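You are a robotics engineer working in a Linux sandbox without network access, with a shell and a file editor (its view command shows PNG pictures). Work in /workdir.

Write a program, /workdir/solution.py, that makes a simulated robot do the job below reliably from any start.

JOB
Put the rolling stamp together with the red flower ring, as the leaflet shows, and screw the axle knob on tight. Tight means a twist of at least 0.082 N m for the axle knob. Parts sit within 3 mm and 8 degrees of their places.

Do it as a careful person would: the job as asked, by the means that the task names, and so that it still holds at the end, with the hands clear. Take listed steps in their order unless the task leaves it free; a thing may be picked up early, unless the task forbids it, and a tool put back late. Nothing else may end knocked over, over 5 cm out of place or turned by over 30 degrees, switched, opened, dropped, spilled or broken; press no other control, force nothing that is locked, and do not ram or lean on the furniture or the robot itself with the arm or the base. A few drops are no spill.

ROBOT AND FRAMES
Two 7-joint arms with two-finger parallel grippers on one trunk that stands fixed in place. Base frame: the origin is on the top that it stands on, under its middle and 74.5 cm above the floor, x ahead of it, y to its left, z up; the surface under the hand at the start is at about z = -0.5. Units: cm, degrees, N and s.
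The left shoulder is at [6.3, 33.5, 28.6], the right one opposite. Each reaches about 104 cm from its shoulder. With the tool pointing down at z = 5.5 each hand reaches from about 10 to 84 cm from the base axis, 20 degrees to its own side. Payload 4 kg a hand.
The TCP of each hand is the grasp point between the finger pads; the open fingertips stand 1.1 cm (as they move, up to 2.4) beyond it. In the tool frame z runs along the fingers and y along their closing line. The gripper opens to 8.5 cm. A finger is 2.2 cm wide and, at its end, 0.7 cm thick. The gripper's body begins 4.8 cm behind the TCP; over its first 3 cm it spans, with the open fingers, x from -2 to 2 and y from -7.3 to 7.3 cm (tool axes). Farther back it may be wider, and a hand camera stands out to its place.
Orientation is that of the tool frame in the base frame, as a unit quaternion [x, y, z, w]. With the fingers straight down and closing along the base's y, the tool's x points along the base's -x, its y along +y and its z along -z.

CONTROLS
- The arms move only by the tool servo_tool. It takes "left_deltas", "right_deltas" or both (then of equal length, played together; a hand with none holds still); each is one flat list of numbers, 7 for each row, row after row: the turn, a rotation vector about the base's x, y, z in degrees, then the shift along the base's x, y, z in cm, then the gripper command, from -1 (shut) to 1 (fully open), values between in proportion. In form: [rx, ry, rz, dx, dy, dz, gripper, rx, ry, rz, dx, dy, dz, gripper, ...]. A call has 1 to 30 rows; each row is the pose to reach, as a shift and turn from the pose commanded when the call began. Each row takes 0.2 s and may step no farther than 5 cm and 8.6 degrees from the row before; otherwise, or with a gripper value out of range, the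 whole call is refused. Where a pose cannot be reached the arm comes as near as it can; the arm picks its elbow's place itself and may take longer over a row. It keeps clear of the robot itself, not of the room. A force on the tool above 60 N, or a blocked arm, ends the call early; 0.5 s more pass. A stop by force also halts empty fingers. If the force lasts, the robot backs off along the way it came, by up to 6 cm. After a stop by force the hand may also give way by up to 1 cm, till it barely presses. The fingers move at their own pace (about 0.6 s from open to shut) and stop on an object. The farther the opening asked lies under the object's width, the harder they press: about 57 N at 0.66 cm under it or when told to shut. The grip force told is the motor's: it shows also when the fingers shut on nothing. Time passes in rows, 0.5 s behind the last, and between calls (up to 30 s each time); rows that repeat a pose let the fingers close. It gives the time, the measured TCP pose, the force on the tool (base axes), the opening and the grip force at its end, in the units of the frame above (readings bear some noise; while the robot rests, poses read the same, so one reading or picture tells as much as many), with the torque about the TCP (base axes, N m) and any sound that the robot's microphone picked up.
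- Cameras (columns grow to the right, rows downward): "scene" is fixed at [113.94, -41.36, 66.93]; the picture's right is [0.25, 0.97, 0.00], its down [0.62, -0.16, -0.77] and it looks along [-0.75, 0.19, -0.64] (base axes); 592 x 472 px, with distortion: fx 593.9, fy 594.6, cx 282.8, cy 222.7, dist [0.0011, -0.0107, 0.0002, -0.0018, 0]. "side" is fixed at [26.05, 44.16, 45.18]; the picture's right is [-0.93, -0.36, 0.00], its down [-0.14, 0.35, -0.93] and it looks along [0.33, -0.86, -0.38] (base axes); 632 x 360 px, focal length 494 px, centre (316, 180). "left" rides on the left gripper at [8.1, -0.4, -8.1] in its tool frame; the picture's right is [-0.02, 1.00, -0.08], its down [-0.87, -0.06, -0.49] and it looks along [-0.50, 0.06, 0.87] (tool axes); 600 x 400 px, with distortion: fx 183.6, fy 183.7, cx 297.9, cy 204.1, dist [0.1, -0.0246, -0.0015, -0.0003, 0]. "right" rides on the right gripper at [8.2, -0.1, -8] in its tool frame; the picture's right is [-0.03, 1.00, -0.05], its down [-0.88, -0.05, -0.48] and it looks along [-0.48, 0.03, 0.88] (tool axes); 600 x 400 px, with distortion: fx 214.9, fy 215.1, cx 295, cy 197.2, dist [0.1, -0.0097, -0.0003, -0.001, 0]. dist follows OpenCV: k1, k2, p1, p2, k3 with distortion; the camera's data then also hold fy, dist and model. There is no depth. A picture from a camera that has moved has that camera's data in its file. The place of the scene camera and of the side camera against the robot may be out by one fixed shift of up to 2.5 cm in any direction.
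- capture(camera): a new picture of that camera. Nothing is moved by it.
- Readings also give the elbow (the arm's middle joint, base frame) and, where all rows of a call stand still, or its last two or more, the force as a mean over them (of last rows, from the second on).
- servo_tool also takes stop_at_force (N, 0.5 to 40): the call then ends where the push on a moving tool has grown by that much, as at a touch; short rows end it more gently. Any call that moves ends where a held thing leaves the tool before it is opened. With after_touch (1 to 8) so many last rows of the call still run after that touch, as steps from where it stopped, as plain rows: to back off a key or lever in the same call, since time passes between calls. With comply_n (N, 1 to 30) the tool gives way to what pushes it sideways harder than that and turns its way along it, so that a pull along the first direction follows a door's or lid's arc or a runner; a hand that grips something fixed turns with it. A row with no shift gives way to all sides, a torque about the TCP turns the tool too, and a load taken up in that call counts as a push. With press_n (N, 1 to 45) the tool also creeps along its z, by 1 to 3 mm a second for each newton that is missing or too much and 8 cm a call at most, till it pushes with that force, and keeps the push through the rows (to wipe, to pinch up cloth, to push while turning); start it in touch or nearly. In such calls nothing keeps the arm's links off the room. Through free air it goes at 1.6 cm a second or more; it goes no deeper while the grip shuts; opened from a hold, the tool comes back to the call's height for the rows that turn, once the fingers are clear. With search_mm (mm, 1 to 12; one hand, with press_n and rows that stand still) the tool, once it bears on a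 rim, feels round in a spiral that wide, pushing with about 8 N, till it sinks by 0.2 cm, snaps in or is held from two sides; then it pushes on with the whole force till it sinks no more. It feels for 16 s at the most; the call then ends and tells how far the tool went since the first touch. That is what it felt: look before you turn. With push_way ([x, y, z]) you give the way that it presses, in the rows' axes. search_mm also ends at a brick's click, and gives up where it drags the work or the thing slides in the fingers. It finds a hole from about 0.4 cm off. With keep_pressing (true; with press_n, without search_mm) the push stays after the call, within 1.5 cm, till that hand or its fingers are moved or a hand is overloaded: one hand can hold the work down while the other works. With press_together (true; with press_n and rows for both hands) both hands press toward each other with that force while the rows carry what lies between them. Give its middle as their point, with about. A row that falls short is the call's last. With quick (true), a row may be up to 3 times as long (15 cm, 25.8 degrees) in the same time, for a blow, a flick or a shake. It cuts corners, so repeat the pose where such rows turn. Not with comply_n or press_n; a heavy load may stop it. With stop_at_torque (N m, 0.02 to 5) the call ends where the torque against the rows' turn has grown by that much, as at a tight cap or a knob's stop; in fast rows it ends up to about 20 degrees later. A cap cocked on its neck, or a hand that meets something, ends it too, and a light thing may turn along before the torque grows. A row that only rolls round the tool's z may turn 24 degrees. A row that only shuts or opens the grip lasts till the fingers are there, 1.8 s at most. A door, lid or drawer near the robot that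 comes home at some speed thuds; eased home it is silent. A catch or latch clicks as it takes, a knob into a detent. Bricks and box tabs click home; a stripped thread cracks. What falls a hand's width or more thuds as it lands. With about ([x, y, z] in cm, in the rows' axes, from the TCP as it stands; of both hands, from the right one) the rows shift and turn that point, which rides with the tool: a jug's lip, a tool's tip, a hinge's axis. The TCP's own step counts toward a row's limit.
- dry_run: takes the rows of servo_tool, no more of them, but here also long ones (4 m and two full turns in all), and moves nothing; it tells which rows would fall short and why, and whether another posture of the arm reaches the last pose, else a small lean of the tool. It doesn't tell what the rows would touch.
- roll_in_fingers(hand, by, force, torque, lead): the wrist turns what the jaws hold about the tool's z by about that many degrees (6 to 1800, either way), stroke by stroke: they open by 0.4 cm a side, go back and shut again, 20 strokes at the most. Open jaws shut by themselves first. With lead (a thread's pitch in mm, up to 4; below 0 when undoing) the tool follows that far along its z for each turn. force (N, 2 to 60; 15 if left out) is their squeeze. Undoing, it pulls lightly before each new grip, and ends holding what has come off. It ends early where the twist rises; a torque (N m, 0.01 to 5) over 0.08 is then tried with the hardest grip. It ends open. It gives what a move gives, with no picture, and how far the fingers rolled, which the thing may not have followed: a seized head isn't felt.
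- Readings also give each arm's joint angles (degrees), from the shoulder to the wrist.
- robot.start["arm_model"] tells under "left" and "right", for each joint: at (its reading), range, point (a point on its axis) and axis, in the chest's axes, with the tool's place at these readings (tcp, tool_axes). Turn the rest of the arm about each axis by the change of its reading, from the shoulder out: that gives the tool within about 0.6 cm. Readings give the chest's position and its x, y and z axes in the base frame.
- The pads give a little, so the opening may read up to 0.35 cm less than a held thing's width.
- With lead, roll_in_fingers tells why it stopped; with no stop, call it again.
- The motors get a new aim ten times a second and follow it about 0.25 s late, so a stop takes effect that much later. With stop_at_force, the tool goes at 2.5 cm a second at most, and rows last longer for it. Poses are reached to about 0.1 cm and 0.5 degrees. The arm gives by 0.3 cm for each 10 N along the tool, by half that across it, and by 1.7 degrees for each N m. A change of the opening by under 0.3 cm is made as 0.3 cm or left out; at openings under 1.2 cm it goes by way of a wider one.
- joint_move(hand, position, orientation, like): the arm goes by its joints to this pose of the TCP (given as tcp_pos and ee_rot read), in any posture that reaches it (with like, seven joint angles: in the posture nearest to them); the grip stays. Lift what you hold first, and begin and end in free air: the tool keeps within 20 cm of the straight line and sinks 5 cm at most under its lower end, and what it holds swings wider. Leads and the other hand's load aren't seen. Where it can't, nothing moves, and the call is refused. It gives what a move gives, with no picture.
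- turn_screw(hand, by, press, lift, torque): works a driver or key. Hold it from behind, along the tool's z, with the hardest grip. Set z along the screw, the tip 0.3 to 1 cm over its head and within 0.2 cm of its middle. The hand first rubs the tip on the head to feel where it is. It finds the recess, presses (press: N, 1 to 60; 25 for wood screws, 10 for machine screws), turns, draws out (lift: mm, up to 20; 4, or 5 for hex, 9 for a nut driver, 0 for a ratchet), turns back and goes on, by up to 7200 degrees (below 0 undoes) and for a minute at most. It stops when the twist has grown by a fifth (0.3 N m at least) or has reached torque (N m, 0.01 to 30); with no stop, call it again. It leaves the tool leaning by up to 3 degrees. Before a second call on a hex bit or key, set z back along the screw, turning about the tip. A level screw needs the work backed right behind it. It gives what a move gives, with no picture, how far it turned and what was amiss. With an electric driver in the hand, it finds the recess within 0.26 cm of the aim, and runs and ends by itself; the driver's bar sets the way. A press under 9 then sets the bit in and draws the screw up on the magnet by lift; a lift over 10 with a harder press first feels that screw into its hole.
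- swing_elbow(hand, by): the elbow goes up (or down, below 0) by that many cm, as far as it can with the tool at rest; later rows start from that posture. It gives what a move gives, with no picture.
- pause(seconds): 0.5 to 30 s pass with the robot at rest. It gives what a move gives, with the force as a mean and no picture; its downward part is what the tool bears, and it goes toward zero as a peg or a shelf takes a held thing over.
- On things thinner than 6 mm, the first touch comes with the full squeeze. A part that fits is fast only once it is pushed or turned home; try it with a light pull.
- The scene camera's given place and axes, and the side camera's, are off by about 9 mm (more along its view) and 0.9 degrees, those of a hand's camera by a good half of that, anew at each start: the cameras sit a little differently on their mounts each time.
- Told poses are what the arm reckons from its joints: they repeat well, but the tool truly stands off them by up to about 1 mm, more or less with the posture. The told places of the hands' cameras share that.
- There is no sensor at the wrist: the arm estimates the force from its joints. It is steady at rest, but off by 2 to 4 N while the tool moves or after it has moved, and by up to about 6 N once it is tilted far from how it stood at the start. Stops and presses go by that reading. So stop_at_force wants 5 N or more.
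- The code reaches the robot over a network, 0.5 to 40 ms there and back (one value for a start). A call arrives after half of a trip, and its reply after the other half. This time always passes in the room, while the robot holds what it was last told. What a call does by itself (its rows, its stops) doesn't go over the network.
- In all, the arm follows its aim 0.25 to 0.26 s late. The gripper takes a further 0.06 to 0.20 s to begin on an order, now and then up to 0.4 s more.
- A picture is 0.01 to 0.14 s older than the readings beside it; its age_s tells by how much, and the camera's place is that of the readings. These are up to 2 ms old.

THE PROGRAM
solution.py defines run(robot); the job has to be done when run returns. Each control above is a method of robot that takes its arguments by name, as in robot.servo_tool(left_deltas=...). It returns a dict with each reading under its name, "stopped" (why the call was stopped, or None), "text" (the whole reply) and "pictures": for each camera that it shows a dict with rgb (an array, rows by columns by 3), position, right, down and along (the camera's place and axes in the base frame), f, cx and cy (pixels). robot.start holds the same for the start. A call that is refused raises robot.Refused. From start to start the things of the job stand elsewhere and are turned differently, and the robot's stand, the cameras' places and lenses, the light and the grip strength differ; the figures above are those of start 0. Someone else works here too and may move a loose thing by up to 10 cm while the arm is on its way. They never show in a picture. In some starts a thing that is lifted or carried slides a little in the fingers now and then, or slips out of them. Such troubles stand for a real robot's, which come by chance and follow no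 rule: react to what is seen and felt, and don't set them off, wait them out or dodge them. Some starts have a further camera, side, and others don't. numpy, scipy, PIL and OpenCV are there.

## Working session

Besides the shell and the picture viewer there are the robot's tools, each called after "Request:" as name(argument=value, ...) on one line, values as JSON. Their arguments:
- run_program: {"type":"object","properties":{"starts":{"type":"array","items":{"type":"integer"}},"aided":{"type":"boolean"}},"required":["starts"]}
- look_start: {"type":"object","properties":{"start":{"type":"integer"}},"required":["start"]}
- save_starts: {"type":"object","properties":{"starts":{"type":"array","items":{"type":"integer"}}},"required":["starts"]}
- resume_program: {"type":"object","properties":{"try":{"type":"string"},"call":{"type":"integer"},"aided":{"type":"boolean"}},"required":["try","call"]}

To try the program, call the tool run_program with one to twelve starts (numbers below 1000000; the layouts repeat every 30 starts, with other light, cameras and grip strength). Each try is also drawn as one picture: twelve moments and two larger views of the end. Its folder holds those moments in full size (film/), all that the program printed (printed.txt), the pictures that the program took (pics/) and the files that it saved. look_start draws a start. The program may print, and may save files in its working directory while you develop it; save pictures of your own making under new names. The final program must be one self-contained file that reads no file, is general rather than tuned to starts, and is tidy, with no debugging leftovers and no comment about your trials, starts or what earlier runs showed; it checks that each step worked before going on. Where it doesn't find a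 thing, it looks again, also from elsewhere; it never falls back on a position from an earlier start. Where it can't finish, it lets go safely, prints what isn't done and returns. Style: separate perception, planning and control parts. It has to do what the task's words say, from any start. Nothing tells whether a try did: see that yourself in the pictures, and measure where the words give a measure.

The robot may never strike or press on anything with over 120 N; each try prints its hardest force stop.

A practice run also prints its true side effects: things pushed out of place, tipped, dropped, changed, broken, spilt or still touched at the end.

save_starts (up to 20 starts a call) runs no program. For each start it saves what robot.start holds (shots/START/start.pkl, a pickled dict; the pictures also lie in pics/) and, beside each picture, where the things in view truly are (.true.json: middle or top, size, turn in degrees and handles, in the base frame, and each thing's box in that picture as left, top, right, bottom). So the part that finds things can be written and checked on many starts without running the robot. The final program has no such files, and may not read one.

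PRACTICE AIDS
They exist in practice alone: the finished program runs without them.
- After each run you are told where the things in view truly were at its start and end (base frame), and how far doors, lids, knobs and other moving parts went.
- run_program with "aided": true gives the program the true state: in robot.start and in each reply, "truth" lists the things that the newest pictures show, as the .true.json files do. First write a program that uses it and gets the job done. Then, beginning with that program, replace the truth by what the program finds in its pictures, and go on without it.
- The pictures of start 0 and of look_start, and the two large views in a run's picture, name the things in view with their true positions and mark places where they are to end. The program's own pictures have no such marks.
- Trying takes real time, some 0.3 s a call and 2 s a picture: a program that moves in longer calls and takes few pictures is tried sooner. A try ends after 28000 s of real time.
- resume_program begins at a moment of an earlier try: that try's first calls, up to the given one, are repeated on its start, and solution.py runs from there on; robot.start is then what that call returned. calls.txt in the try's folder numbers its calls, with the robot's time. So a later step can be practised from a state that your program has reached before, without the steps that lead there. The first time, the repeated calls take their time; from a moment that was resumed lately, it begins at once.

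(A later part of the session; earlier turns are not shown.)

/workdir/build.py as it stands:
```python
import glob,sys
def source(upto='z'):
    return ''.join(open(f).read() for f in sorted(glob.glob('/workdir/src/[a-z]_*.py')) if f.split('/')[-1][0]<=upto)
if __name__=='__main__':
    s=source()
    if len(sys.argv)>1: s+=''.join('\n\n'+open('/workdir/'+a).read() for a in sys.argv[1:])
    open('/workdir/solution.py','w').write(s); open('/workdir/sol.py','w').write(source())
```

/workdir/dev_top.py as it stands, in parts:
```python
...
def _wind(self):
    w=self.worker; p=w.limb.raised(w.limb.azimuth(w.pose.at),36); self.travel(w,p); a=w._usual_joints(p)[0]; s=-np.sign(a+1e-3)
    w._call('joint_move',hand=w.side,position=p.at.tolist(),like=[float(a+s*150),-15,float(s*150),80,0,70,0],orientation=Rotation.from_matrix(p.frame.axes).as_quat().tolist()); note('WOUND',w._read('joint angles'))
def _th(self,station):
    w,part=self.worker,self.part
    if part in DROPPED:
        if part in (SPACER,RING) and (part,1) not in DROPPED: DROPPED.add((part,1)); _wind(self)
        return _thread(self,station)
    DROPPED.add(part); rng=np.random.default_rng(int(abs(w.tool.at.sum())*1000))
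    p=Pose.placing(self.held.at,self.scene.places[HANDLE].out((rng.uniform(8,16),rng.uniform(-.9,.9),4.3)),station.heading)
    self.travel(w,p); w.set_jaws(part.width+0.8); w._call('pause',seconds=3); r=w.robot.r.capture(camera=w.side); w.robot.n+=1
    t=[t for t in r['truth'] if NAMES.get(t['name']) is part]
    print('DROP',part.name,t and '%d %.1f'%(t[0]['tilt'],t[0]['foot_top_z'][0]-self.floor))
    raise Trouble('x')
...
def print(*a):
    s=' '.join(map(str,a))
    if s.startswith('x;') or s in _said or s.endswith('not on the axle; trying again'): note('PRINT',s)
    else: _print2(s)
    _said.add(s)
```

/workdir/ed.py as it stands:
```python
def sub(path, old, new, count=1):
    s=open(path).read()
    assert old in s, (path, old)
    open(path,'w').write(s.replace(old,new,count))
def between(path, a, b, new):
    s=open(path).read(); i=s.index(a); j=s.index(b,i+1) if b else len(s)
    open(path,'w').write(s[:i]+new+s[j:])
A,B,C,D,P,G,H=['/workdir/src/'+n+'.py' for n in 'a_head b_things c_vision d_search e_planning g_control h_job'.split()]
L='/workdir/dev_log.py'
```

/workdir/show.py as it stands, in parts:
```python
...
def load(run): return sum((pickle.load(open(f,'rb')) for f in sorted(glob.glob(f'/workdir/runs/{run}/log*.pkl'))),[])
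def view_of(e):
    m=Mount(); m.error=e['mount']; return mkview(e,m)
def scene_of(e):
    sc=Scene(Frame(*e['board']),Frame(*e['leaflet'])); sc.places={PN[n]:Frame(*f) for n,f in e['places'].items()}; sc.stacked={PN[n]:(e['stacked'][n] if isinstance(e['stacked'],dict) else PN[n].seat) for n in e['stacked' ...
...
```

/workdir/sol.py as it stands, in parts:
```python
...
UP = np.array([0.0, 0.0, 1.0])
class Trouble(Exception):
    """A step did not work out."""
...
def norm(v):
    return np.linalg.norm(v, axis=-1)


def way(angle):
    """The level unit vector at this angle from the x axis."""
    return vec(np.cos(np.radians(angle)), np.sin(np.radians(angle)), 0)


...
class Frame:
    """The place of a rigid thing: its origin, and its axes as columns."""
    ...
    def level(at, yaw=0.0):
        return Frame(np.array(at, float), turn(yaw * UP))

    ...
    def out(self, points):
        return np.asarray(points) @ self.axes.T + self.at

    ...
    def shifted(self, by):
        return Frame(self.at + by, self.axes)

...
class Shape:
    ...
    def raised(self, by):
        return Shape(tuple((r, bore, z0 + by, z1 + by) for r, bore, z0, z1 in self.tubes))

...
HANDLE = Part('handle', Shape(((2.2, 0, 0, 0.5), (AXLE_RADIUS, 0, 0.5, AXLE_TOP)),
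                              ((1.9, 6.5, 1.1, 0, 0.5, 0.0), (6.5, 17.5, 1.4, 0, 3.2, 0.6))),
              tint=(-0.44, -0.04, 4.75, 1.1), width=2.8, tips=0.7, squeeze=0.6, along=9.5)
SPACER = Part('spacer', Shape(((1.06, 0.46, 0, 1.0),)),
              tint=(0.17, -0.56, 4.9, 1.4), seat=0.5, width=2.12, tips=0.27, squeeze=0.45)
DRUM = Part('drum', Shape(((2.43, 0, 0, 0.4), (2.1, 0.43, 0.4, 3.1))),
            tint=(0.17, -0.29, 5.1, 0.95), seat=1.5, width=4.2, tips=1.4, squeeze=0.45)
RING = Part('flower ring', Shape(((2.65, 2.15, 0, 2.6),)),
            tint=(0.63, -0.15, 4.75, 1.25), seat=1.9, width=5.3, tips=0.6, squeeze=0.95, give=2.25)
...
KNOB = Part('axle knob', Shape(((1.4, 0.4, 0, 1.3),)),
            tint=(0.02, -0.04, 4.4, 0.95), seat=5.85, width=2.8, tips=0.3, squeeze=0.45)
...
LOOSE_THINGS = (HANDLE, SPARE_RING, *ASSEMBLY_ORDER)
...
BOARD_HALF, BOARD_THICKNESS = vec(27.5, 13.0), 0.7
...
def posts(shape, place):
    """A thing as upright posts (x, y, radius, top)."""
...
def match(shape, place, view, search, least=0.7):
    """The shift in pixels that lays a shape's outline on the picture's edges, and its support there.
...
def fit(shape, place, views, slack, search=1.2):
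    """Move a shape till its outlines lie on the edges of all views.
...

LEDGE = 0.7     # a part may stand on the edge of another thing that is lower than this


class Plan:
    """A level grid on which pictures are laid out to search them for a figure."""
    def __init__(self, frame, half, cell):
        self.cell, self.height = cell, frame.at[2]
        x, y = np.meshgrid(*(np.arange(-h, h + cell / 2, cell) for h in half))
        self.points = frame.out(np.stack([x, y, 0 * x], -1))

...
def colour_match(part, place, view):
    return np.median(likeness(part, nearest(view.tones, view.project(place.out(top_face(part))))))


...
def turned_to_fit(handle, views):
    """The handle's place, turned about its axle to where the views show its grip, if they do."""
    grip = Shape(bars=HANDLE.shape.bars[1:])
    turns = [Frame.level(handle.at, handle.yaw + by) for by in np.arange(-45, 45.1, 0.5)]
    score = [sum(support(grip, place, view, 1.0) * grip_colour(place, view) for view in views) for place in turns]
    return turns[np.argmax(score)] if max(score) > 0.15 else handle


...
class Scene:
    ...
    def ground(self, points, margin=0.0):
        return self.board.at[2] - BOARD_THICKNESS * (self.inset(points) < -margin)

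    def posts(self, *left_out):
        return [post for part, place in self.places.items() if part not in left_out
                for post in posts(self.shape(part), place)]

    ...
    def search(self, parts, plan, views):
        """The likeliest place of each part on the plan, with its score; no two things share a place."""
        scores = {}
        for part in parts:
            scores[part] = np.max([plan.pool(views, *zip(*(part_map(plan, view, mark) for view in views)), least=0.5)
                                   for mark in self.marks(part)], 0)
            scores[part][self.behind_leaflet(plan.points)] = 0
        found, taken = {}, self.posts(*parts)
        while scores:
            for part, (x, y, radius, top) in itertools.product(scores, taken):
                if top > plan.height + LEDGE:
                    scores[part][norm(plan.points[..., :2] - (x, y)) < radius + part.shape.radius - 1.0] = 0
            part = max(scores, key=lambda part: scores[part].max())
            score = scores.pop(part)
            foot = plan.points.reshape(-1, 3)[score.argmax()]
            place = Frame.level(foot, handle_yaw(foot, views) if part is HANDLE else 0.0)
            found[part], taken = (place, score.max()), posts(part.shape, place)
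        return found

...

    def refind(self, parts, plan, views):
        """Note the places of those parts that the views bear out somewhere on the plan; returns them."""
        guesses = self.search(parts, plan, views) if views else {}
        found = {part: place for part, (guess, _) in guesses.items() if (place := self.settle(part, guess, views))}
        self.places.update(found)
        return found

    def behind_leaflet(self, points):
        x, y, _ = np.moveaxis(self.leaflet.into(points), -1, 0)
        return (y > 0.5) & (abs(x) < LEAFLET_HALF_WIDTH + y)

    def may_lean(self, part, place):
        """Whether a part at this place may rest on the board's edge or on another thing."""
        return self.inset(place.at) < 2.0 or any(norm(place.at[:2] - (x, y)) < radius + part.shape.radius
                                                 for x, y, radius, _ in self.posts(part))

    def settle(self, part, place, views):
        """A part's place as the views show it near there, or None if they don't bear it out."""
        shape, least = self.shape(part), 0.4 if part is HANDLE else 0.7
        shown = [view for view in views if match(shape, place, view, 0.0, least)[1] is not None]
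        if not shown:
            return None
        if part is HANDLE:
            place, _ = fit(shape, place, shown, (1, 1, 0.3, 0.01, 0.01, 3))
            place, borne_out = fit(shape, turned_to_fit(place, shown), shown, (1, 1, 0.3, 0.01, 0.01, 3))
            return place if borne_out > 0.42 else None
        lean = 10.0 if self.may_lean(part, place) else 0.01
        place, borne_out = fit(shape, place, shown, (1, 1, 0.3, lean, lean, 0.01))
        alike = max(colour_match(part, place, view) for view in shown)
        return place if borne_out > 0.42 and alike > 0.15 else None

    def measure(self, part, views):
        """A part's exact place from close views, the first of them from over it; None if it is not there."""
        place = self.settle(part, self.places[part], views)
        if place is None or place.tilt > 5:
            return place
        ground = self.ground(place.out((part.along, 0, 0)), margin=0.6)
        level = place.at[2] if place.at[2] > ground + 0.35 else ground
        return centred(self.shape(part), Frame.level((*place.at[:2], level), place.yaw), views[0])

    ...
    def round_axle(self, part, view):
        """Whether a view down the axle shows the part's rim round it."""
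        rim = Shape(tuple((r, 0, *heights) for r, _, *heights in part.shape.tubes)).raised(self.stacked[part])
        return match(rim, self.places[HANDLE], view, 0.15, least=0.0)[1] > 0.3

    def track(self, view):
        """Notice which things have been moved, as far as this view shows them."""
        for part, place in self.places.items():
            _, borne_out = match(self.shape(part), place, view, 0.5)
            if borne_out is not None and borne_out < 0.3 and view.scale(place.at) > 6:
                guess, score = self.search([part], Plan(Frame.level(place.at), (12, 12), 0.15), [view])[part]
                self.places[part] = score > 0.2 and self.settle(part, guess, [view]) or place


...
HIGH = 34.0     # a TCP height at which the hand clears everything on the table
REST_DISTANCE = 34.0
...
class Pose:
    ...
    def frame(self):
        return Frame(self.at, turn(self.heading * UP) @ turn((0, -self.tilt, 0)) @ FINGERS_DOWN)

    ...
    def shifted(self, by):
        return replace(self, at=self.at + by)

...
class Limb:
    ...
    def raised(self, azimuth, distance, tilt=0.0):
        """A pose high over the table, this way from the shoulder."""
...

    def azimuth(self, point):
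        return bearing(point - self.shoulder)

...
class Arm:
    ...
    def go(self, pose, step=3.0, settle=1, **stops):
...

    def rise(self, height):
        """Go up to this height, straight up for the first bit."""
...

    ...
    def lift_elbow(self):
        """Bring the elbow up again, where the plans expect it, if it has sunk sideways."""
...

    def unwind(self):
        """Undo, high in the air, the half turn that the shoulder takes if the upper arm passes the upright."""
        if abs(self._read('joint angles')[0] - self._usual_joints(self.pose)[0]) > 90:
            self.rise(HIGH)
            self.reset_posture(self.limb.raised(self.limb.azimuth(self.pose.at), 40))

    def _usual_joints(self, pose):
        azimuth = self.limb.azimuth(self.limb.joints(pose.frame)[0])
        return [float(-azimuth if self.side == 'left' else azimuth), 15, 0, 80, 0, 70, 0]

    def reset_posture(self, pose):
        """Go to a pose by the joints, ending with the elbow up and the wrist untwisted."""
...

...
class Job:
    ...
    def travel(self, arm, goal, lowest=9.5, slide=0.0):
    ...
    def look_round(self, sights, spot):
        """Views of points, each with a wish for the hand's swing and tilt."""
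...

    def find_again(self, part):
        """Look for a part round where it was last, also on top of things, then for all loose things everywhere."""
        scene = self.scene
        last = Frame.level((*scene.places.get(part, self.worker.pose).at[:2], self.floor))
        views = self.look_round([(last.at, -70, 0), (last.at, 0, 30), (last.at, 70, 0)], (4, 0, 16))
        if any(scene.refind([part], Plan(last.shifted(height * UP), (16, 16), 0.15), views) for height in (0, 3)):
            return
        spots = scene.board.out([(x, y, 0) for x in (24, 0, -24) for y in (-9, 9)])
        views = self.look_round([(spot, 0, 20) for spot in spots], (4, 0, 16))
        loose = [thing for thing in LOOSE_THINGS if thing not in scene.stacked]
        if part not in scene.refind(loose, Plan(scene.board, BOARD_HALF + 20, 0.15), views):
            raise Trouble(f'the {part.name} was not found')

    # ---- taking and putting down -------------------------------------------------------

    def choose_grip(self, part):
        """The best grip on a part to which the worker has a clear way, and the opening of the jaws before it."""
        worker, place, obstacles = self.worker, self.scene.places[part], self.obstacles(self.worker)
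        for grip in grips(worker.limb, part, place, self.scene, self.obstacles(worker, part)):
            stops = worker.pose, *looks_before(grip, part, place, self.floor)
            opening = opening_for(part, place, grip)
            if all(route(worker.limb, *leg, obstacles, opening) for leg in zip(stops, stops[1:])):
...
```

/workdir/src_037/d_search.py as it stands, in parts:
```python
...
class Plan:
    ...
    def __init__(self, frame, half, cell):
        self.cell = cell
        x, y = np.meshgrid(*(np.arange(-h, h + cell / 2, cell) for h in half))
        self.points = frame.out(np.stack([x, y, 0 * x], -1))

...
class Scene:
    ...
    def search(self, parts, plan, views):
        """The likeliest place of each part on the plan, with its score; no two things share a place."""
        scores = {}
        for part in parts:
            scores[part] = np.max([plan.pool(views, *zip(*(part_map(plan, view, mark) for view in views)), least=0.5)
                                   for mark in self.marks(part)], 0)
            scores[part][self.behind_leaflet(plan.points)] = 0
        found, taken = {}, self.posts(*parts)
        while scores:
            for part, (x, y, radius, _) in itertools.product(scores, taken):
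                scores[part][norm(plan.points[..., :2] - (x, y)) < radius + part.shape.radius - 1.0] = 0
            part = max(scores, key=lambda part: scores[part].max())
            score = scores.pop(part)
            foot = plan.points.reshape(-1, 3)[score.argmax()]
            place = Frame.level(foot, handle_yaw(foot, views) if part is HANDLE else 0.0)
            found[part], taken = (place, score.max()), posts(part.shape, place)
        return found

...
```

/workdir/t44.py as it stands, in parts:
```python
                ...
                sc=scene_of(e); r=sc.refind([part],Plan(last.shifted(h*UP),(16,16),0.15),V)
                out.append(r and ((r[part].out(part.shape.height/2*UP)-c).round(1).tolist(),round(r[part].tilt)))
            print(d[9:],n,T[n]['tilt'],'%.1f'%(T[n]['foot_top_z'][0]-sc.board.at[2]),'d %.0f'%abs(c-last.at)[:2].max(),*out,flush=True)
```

```bash
cd /workdir && export OMP_NUM_THREADS=1 && python - <<'E'
from ed import *
sub(D,"""LEDGE = 0.7     # a part may stand on the edge of another thing that is lower than this


""","")
sub(D,"if top > plan.height + LEDGE:","if top > plan.height - 1.0:")
between(D,"    def refind(self, parts, plan, views):","    def behind_leaflet",'''    def refind(self, parts, plan, views, least=0.0):
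        """Note the places of those parts that the views bear out somewhere on the plan; returns these parts."""
        missing = set(parts)
        for part, (guess, score) in self.search(parts, plan, views).items() if views else ():
            if score > least and (place := self.settle(part, guess, views, missing)):
                self.places[part] = place
                missing.remove(part)
        return set(parts) - missing

''')
between(D,"    def settle(self, part, place, views):","    def measure(self",'''    def settle(self, part, place, views, missing=()):
        """A part's place as the views show it near there; None if they don't bear it out or it is another's."""
        shape, least = self.shape(part), 0.4 if part is HANDLE else 0.7
        shown = [view for view in views if match(shape, place, view, 0.0, least)[1] is not None]
        if not shown:
            return None
        if part is HANDLE:
            place, _ = fit(shape, place, shown, (1, 1, 0.3, 0.01, 0.01, 3))
            place, borne_out = fit(shape, turned_to_fit(place, shown), shown, (1, 1, 0.3, 0.01, 0.01, 3))
            return place if borne_out > 0.42 else None
        lean = 10.0 if self.may_lean(part, place) else 0.01
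        place, borne_out = fit(shape, place, shown, (1, 1, 0.3, lean, lean, 0.01))
        alike = max(colour_match(part, place, view) for view in shown)
        free = all(norm(self.places[other].at - place.at) > 1.0 for other in self.places.keys() - {part, *missing})
        return place if borne_out > 0.42 and alike > 0.15 and free else None

''')
sub(D,"""                guess, score = self.search([part], Plan(Frame.level(place.at), (12, 12), 0.15), [view])[part]
                self.places[part] = score > 0.2 and self.settle(part, guess, [view]) or place""",
"""                self.refind([part], Plan(Frame.level(place.at), (12, 12), 0.15), [view], least=0.2)""")
sub(G,"""            self.rise(HIGH)
            self.reset_posture(self.limb.raised(self.limb.azimuth(self.pose.at), 40))
""","""            self.rise(HIGH)
            self.go(self.limb.raised(self.limb.azimuth(self.pose.at), REST_DISTANCE))
            self.lift_elbow()
            with contextlib.suppress(Trouble):
                self.reset_posture(self.pose)
""")
E
awk 'length>120' src/*.py; python build.py; sed -i 's/r\[part\]/sc.places[part]/g; s/out.append(r and /out.append(len(r) and /' t44.py; (python t44.py 0 "04[12]" > o0.txt & python t44.py 1 "04[12]" > o1.txt; wait); cat o0.txt o1.txt | awk '/ 3\.[5-9] d/ || /spacer/'; python - <<'E'
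from show import *
e=[e for e in load('040_start153') if e['n']==40][0]; sc=scene_of(e); v=view_of(e); print(sc.round_axle(SPACER,v)); sc.stacked={}
print(sc.refind([SPACER],Plan(Frame.level(sc.places[HANDLE].at),(16,16),0.15),[v]) and (sc.places[SPACER].at,sc.places[SPACER].tilt),e['truth']['spacer']['centre'])
E
```

```text
start100 spacer 180 0.0 d 2 ([0.1, -0.1, -0.0], 3) ([0.1, -0.2, 1.8], 5)
start102 spacer 0 -0.0 d 4 ([-0.0, 0.1, -0.0], 0) ([-7.2, -15.5, 3.0], 9)
start102 axle knob 0 3.6 d 5 ([-0.6, -0.9, -2.8], 13) ([-0.1, -0.1, -0.3], 4)
start104 spacer 0 0.0 d 18 0 ([-2.1, 0.7, 2.6], 0)
start108 spacer 0 -0.0 d 7 ([-0.2, 0.1, 0.4], 0) ([-0.8, 0.8, 2.4], 3)
start112 flower ring 0 3.6 d 10 0 0
start114 spacer 180 0.0 d 2 ([-0.1, -0.0, -0.0], 0) ([0.0, 0.2, 1.6], 0)
start100 spacer 0 3.6 d 16 0 0
start102 spacer 0 3.6 d 7 0 ([0.0, 0.0, -0.1], 2)
start112 spacer 0 3.7 d 11 0 ([0.2, 0.2, -0.4], 1)
start112 roller drum 0 3.7 d 10 0 0
start112 flower ring 0 3.7 d 13 0 0
start112 side disc 0 3.7 d 7 0 0
start112 axle knob 0 3.7 d 6 0 0
start101 spacer 22 -0.0 d 5 ([-0.0, -0.0, -0.4], 10) ([-0.2, -0.7, 2.3], 0)
start103 spacer 0 0.0 d 20 0 0
start109 spacer 0 0.1 d 23 0 0
start113 spacer 0 0.0 d 15 ([0.1, 0.1, -0.1], 0) ([-0.8, -1.1, 1.8], 0)
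start153 spacer 0 0.0 d 15 ([0.1, -0.0, -0.2], 0) ([-1.8, 1.6, 2.8], 0)
start101 spacer 0 3.7 d 10 ([0.0, -0.0, -0.1], 1) ([0.0, -0.0, -0.1], 1)
start101 flower ring 0 3.7 d 6 0 0
start101 side disc 0 3.7 d 11 0 0
start101 axle knob 0 3.7 d 6 0 ([-0.0, 0.0, -0.0], 4)
start104 spacer 0 -0.0 d 20 0 0
start153 spacer 0 3.7 d 9 0 ([-0.0, -0.0, -0.0], 1)
start153 roller drum 0 3.7 d 7 0 0
start153 flower ring 0 3.7 d 7 0 0
start153 side disc 0 3.7 d 7 0 0
start153 axle knob 0 3.7 d 13 ([0.0, -0.1, -0.1], 1) 0
False
(array([41.56612472, 55.80469897, -0.08010582]), np.float64(0.9022132934395811)) [41.6, 55.8, 0.9]
```

```bash
cd /workdir && export OMP_NUM_THREADS=1 && python - <<'E'
from ed import *
sub(D,"""            for part, (x, y, radius, top) in itertools.product(scores, taken):
                if top > plan.height - 1.0:
                    scores[part][norm(plan.points[..., :2] - (x, y)) < radius + part.shape.radius - 1.0] = 0
""","""            for part, (x, y, radius, _) in itertools.product(scores, taken):
                scores[part][low & (norm(plan.points[..., :2] - (x, y)) < radius + part.shape.radius - 1.0)] = 0
""")
sub(D,"""        found, taken = {}, self.posts(*parts)
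""","""        found, taken, low = {}, self.posts(*parts), plan.points[..., 2] < self.board.at[2] + 2
""")
sub(D,"no two things share a place.","no two things share a place on the ground.")
sub(D,"        self.cell, self.height = cell, frame.at[2]\n","        self.cell = cell\n")
between(H,"    def find_again(self, part):","    # ---- taking and putting down",'''    def find_again(self, part):
        """Look for a part round where it was last, then over the whole board, then on top of other things."""
        scene = self.scene
        last = Frame.level((*scene.places.get(part, self.worker.pose).at[:2], self.floor))
        near = self.look_round([(last.at, -70, 0), (last.at, 0, 30), (last.at, 70, 0)], (4, 0, 16))
        if scene.refind([part], Plan(last, (18, 18), 0.15), near):
            return
        spots = scene.board.out([(x, y, 0) for x in (24, 0, -24) for y in (-9, 9)])
        wide = self.look_round([(spot, 0, 20) for spot in spots], (4, 0, 16))
        loose = [thing for thing in LOOSE_THINGS if thing not in scene.stacked]
        if not (part in scene.refind(loose, Plan(scene.board, BOARD_HALF + 20, 0.15), wide)
                or part is not HANDLE and scene.refind([part], Plan(last.shifted(3 * UP), (18, 18), 0.15), near)):
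            raise Trouble(f'the {part.name} was not found')

''')
E
awk 'length>120' src/*.py; sed -i 's/raised(w.limb.azimuth(w.pose.at),36); self.travel(w,p);/raised(w.limb.azimuth(w.pose.at),33); self.travel(w,p); w.lift_elbow();/; s/if part in (SPACER,RING) and/if part in (SPACER,RING,KNOB) and/' dev_top.py; python - <<'E'
s=open('/workdir/dev_top.py').read()
s=s.replace("self.scene.places[HANDLE].out((rng.uniform(8,16),rng.uniform(-.9,.9),4.3))","self.scene.places[HANDLE].out((rng.uniform(8,16),rng.uniform(-.9,.9),4.3) if part in (RING,KNOB) and rng.random()<.7 else way(rng.uniform(40,320))*(part.shape.radius+(.4 if part in (SPACER,DRUM) else 2.7)+rng.uniform(.3,.9))+8*UP)")
s=s.replace("self.travel(w,p); w.set_jaws","self.travel(w,p); w.set_jaws")
open('/workdir/dev_top.py','w').write(s)
E
python build.py dev_log.py dev_top.py; python -c "import solution"
```

```text
(no output)
```

Request:
run_program(starts=[153,100,101,102,107,112], aided=true)

```text
start 153: the program ran to its end; ended at 554 s after 309 calls; force stops 0; side effects: none; picture: runs/044_start153/film.png
truly, at the start (base frame, cm): roller handle middle [40.8, 49.2, 3.2], turned -108.0 degrees; spacer middle [52.5, 39.4, 0.4], turned 163.0 degrees; roller drum middle [53.2, 59.1, 1.4], turned 58.0 degrees; flower ring middle [16.4, 38.3, 1.2], turned -14.0 degrees; side disc middle [28.0, 31.7, 0.5], turned 61.0 degrees; axle knob middle [19.2, 45.8, 0.5], turned 59.0 degrees; project board middle [42.4, 47.7, -0.5], turned -151.0 degrees; dot ring middle [60.7, 49.7, 1.2], turned -151.0 degrees; rolling stamp leaflet middle [63.0, 23.2, 12.4], turned -147.0 degrees
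truly, at the end (base frame, cm): roller handle middle [40.9, 49.6, 3.2], turned -108.0 degrees; spacer middle [43.3, 56.8, 0.9], turned 121.0 degrees; roller drum middle [43.2, 56.8, 2.9], turned 51.0 degrees; flower ring middle [39.6, 44.5, 4.8], turned -9.0 degrees; side disc middle [28.0, 31.7, 0.5], turned 61.0 degrees; axle knob middle [19.2, 45.8, 0.5], turned 59.0 degrees; project board middle [42.4, 47.7, -0.5], turned -151.0 degrees; dot ring middle [60.7, 49.7, 1.2], turned -151.0 degrees; rolling stamp leaflet middle [63.0, 23.2, 12.4], turned -147.0 degrees
DROP spacer 0 0.6
DROP drum 7 -0.0
DROP flower ring 0 3.7
there is no fit place for the handle; trying again
the handle is out of reach; trying again
the handle is out of reach. Not done: putting on the flower ring, putting on the side disc, putting on the axle knob, screwing the axle knob tight.
calls 309 pics 91 clock 554.0 real 589

start 100: the program ran to its end; ended at 693 s after 439 calls; force stops 0; side effects: none; picture: runs/044_start100/film.png
truly, at the start (base frame, cm): roller handle middle [46.0, -15.2, 3.3], turned 22.0 degrees; spacer middle [65.6, -30.6, 0.5], turned 28.0 degrees; roller drum middle [65.1, -20.9, 1.5], turned -79.0 degrees; flower ring middle [45.2, -34.1, 1.3], turned -94.0 degrees; side disc middle [30.6, -22.3, 0.6], turned 168.0 degrees; axle knob middle [71.2, -37.7, 0.6], turned 122.0 degrees; rolling stamp leaflet middle [32.3, -48.9, 12.6], turned 133.0 degrees; dot ring middle [62.1, -43.5, 1.3], turned 140.0 degrees; project board middle [53.5, -27.2, -0.4], turned 140.0 degrees
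truly, at the end (base frame, cm): roller handle middle [39.5, -12.3, 3.3], turned 81.0 degrees; spacer middle [38.2, -19.9, 1.0], turned 83.0 degrees; roller drum middle [38.2, -19.9, 3.0], turned -111.0 degrees; flower ring middle [38.2, -19.8, 3.2], turned -116.0 degrees; side disc middle [38.2, -19.9, 5.2], turned 177.0 degrees; axle knob middle [38.2, -19.9, 7.3], turned 118.0 degrees; rolling stamp leaflet middle [32.3, -48.9, 12.6], turned 133.0 degrees; dot ring middle [62.1, -43.5, 1.3], turned 140.0 degrees; project board middle [53.5, -27.2, -0.4], turned 140.0 degrees
DROP spacer 22 -0.1
the right arm refused a move (it found no way there; nothing moved); trying again
DROP drum 20 -0.2
DROP flower ring 0 3.6
DROP side disc 0 0.0
DROP axle knob 0 3.6
END
calls 436 pics 116 clock 692.9 real 734

start 101: the program ran to its end; ended at 615 s after 389 calls; force stops 0; side effects: none; picture: runs/044_start101/film.png
truly, at the start (base frame, cm): roller handle middle [60.6, -5.8, 3.8], turned -132.0 degrees; spacer middle [85.8, -18.7, 1.0], turned 36.0 degrees; roller drum middle [67.1, -22.1, 2.0], turned 153.0 degrees; flower ring middle [48.5, 2.5, 1.8], turned 110.0 degrees; side disc middle [43.6, -3.9, 1.1], turned -137.0 degrees; axle knob middle [82.8, -16.2, 1.1], turned -141.0 degrees; rolling stamp leaflet middle [41.8, -40.7, 13.0], turned 150.0 degrees; dot ring middle [75.1, -34.7, 1.8], turned 142.0 degrees; project board middle [66.0, -18.7, 0.1], turned 142.0 degrees
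truly, at the end (base frame, cm): roller handle middle [58.0, -8.5, 3.8], turned -162.0 degrees; spacer middle [65.3, -6.1, 1.5], turned 90.0 degrees; roller drum middle [65.3, -6.1, 3.5], turned -130.0 degrees; flower ring middle [65.3, -6.1, 3.7], turned 145.0 degrees; side disc middle [65.3, -6.2, 5.7], turned -5.0 degrees; axle knob middle [65.3, -6.1, 7.8], turned 179.0 degrees; rolling stamp leaflet middle [41.8, -40.7, 13.0], turned 150.0 degrees
DROP spacer 180 0.1
the right arm refused a move (it found no way there; nothing moved); trying again
the right hand did not arrive (stopped in row 7 (right hand): the held thing left the tool; the commanded pose is now the measured one); trying again
the right hand did not arrive (stopped in row 5 (right hand): the held thing left the tool; the commanded pose is now the measured one); trying again
DROP side disc 0 0.1
DROP axle knob 0 0.1
END
calls 386 pics 95 clock 615.3 real 647

start 102: the program ran to its end; ended at 555 s after 277 calls; force stops 0; side effects: none; picture: runs/044_start102/film.png
truly, at the start (base frame, cm): roller handle middle [44.2, 20.8, 3.9], turned -114.0 degrees; spacer middle [53.3, 25.0, 1.1], turned 77.0 degrees; roller drum middle [64.9, 29.6, 2.1], turned -15.0 degrees; flower ring middle [17.0, 21.9, 1.9], turned 84.0 degrees; side disc middle [35.0, 9.3, 1.2], turned 93.0 degrees; axle knob middle [26.7, 29.5, 1.2], turned -75.0 degrees; rolling stamp leaflet middle [36.4, -12.8, 13.1], turned -169.0 degrees; project board middle [41.6, 18.3, 0.2], turned 178.0 degrees; dot ring middle [58.3, 10.7, 1.9], turned 178.0 degrees
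truly, at the end (base frame, cm): roller handle middle [44.2, 20.8, 3.9], turned -114.0 degrees; spacer middle [47.3, 27.8, 1.6], turned -180.0 degrees; roller drum middle [48.7, 33.4, 2.2], turned -28.0 degrees; flower ring middle [17.0, 21.9, 1.9], turned 84.0 degrees; side disc middle [35.1, 9.3, 1.2], turned 93.0 degrees; axle knob middle [26.7, 29.5, 1.2], turned -75.0 degrees; rolling stamp leaflet middle [36.4, -12.8, 13.1], turned -169.0 degrees; project board middle [41.6, 18.3, 0.2], turned 178.0 degrees
DROP spacer 180 -0.7
DROP drum 97 -2.1
the drum was not found; trying again
the drum was not found. Not done: putting on the drum, putting on the flower ring, putting on the side disc, putting on the axle knob, screwing the axle knob tight.
calls 277 pics 96 clock 554.6 real 546

start 107: the program ran to its end; ended at 543 s after 325 calls; force stops 0; side effects: none; picture: runs/044_start107/film.png
truly, at the start (base frame, cm): roller handle middle [44.8, 29.8, 3.7], turned -102.0 degrees; spacer middle [91.7, 44.4, 0.9], turned -67.0 degrees; roller drum middle [47.8, 12.6, 1.9], turned 21.0 degrees; flower ring middle [69.4, 28.4, 1.7], turned -138.0 degrees; side disc middle [60.1, 41.0, 1.0], turned -129.0 degrees; axle knob middle [70.7, 41.8, 1.0], turned -39.0 degrees; rolling stamp leaflet middle [64.3, 0.0, 13.0], turned -167.0 degrees
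truly, at the end (base frame, cm): roller handle middle [48.7, 28.0, 3.7], turned -72.0 degrees; spacer middle [53.9, 36.8, 1.4], turned -86.0 degrees; roller drum middle [47.8, 12.6, 1.9], turned 21.0 degrees; flower ring middle [69.4, 28.4, 1.7], turned -138.0 degrees; side disc middle [60.1, 41.0, 1.0], turned -129.0 degrees; axle knob middle [70.8, 41.8, 1.0], turned -39.0 degrees; rolling stamp leaflet middle [64.3, 0.0, 13.0], turned -167.0 degrees
DROP spacer 90 -0.3
the spacer was not found; trying again
the left arm refused a move (it found no way there; nothing moved); trying again
the spacer does not go on. Not done: putting on the spacer, putting on the drum, putting on the flower ring, putting on the side disc, putting on the axle knob, screwing the axle knob tight.
calls 324 pics 81 clock 543.5 real 649

start 112: the program ran to its end; ended at 659 s after 385 calls; force stops 0; side effects: none; picture: runs/044_start112/film.png
truly, at the start (base frame, cm): roller handle middle [64.4, -23.9, 3.1], turned 134.0 degrees; spacer middle [51.3, -4.3, 0.3], turned -63.0 degrees; roller drum middle [80.1, -27.3, 1.3], turned -179.0 degrees; flower ring middle [66.3, -15.0, 1.1], turned -3.0 degrees; side disc middle [38.3, -1.5, -0.3], turned 115.0 degrees; axle knob middle [52.7, -7.4, 0.4], turned 23.0 degrees; rolling stamp leaflet middle [35.5, -44.8, 12.3], turned 156.0 degrees; project board middle [61.1, -25.7, -0.6], turned 144.0 degrees; dot ring middle [70.9, -41.2, 1.1], turned 144.0 degrees
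truly, at the end (base frame, cm): roller handle middle [64.4, -23.9, 3.1], turned 134.0 degrees; spacer middle [69.1, -31.7, 0.7], turned -155.0 degrees; roller drum middle [80.1, -27.3, 1.3], turned -179.0 degrees; flower ring middle [66.3, -15.0, 1.1], turned -3.0 degrees; side disc middle [38.3, -1.5, -0.3], turned 115.0 degrees; axle knob middle [52.7, -7.4, 0.4], turned 23.0 degrees; rolling stamp leaflet middle [35.5, -44.8, 12.3], turned 156.0 degrees; project board middle [61.1, -25.7, -0.6], turned 144.0 degrees
DROP spacer 26 -0.2
the spacer is not where it is seen; trying again
the spacer is not where it is seen. Not done: putting on the spacer, putting on the drum, putting on the flower ring, putting on the side disc, putting on the axle knob, screwing the axle knob tight.
calls 385 pics 167 clock 659.2 real 578
```

```bash
cd /workdir && export OMP_NUM_THREADS=1 && grep -A14 "WOUND" runs/044_*/trace.txt | grep "WOUND\|RESET" | cut -c1-120; grep -h "measure spacer" runs/044_start112/trace.txt | head -14 | sed 's/array//g' | cut -c1-100; python show.py 044_start112 50 64
```

```text
runs/044_start102/trace.txt:WOUND [28.   2.3 32.6 98.4 -1.2 79.7  2. ]
runs/044_start153/trace.txt:WOUND [-1.3  2.5 35.1 98.3 -1.4 79.9  2.5]
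   measure spacer (([51.31, -4.32, -0.24]), 0, ([ 0.01, -0.02, -0.04]))
   measure spacer None
   measure spacer None
   measure spacer None
   measure spacer None
   measure spacer None
   measure spacer None
   measure spacer None
   measure spacer None
   measure spacer None
   measure spacer None
   measure spacer None
   measure spacer None
   measure spacer None
```

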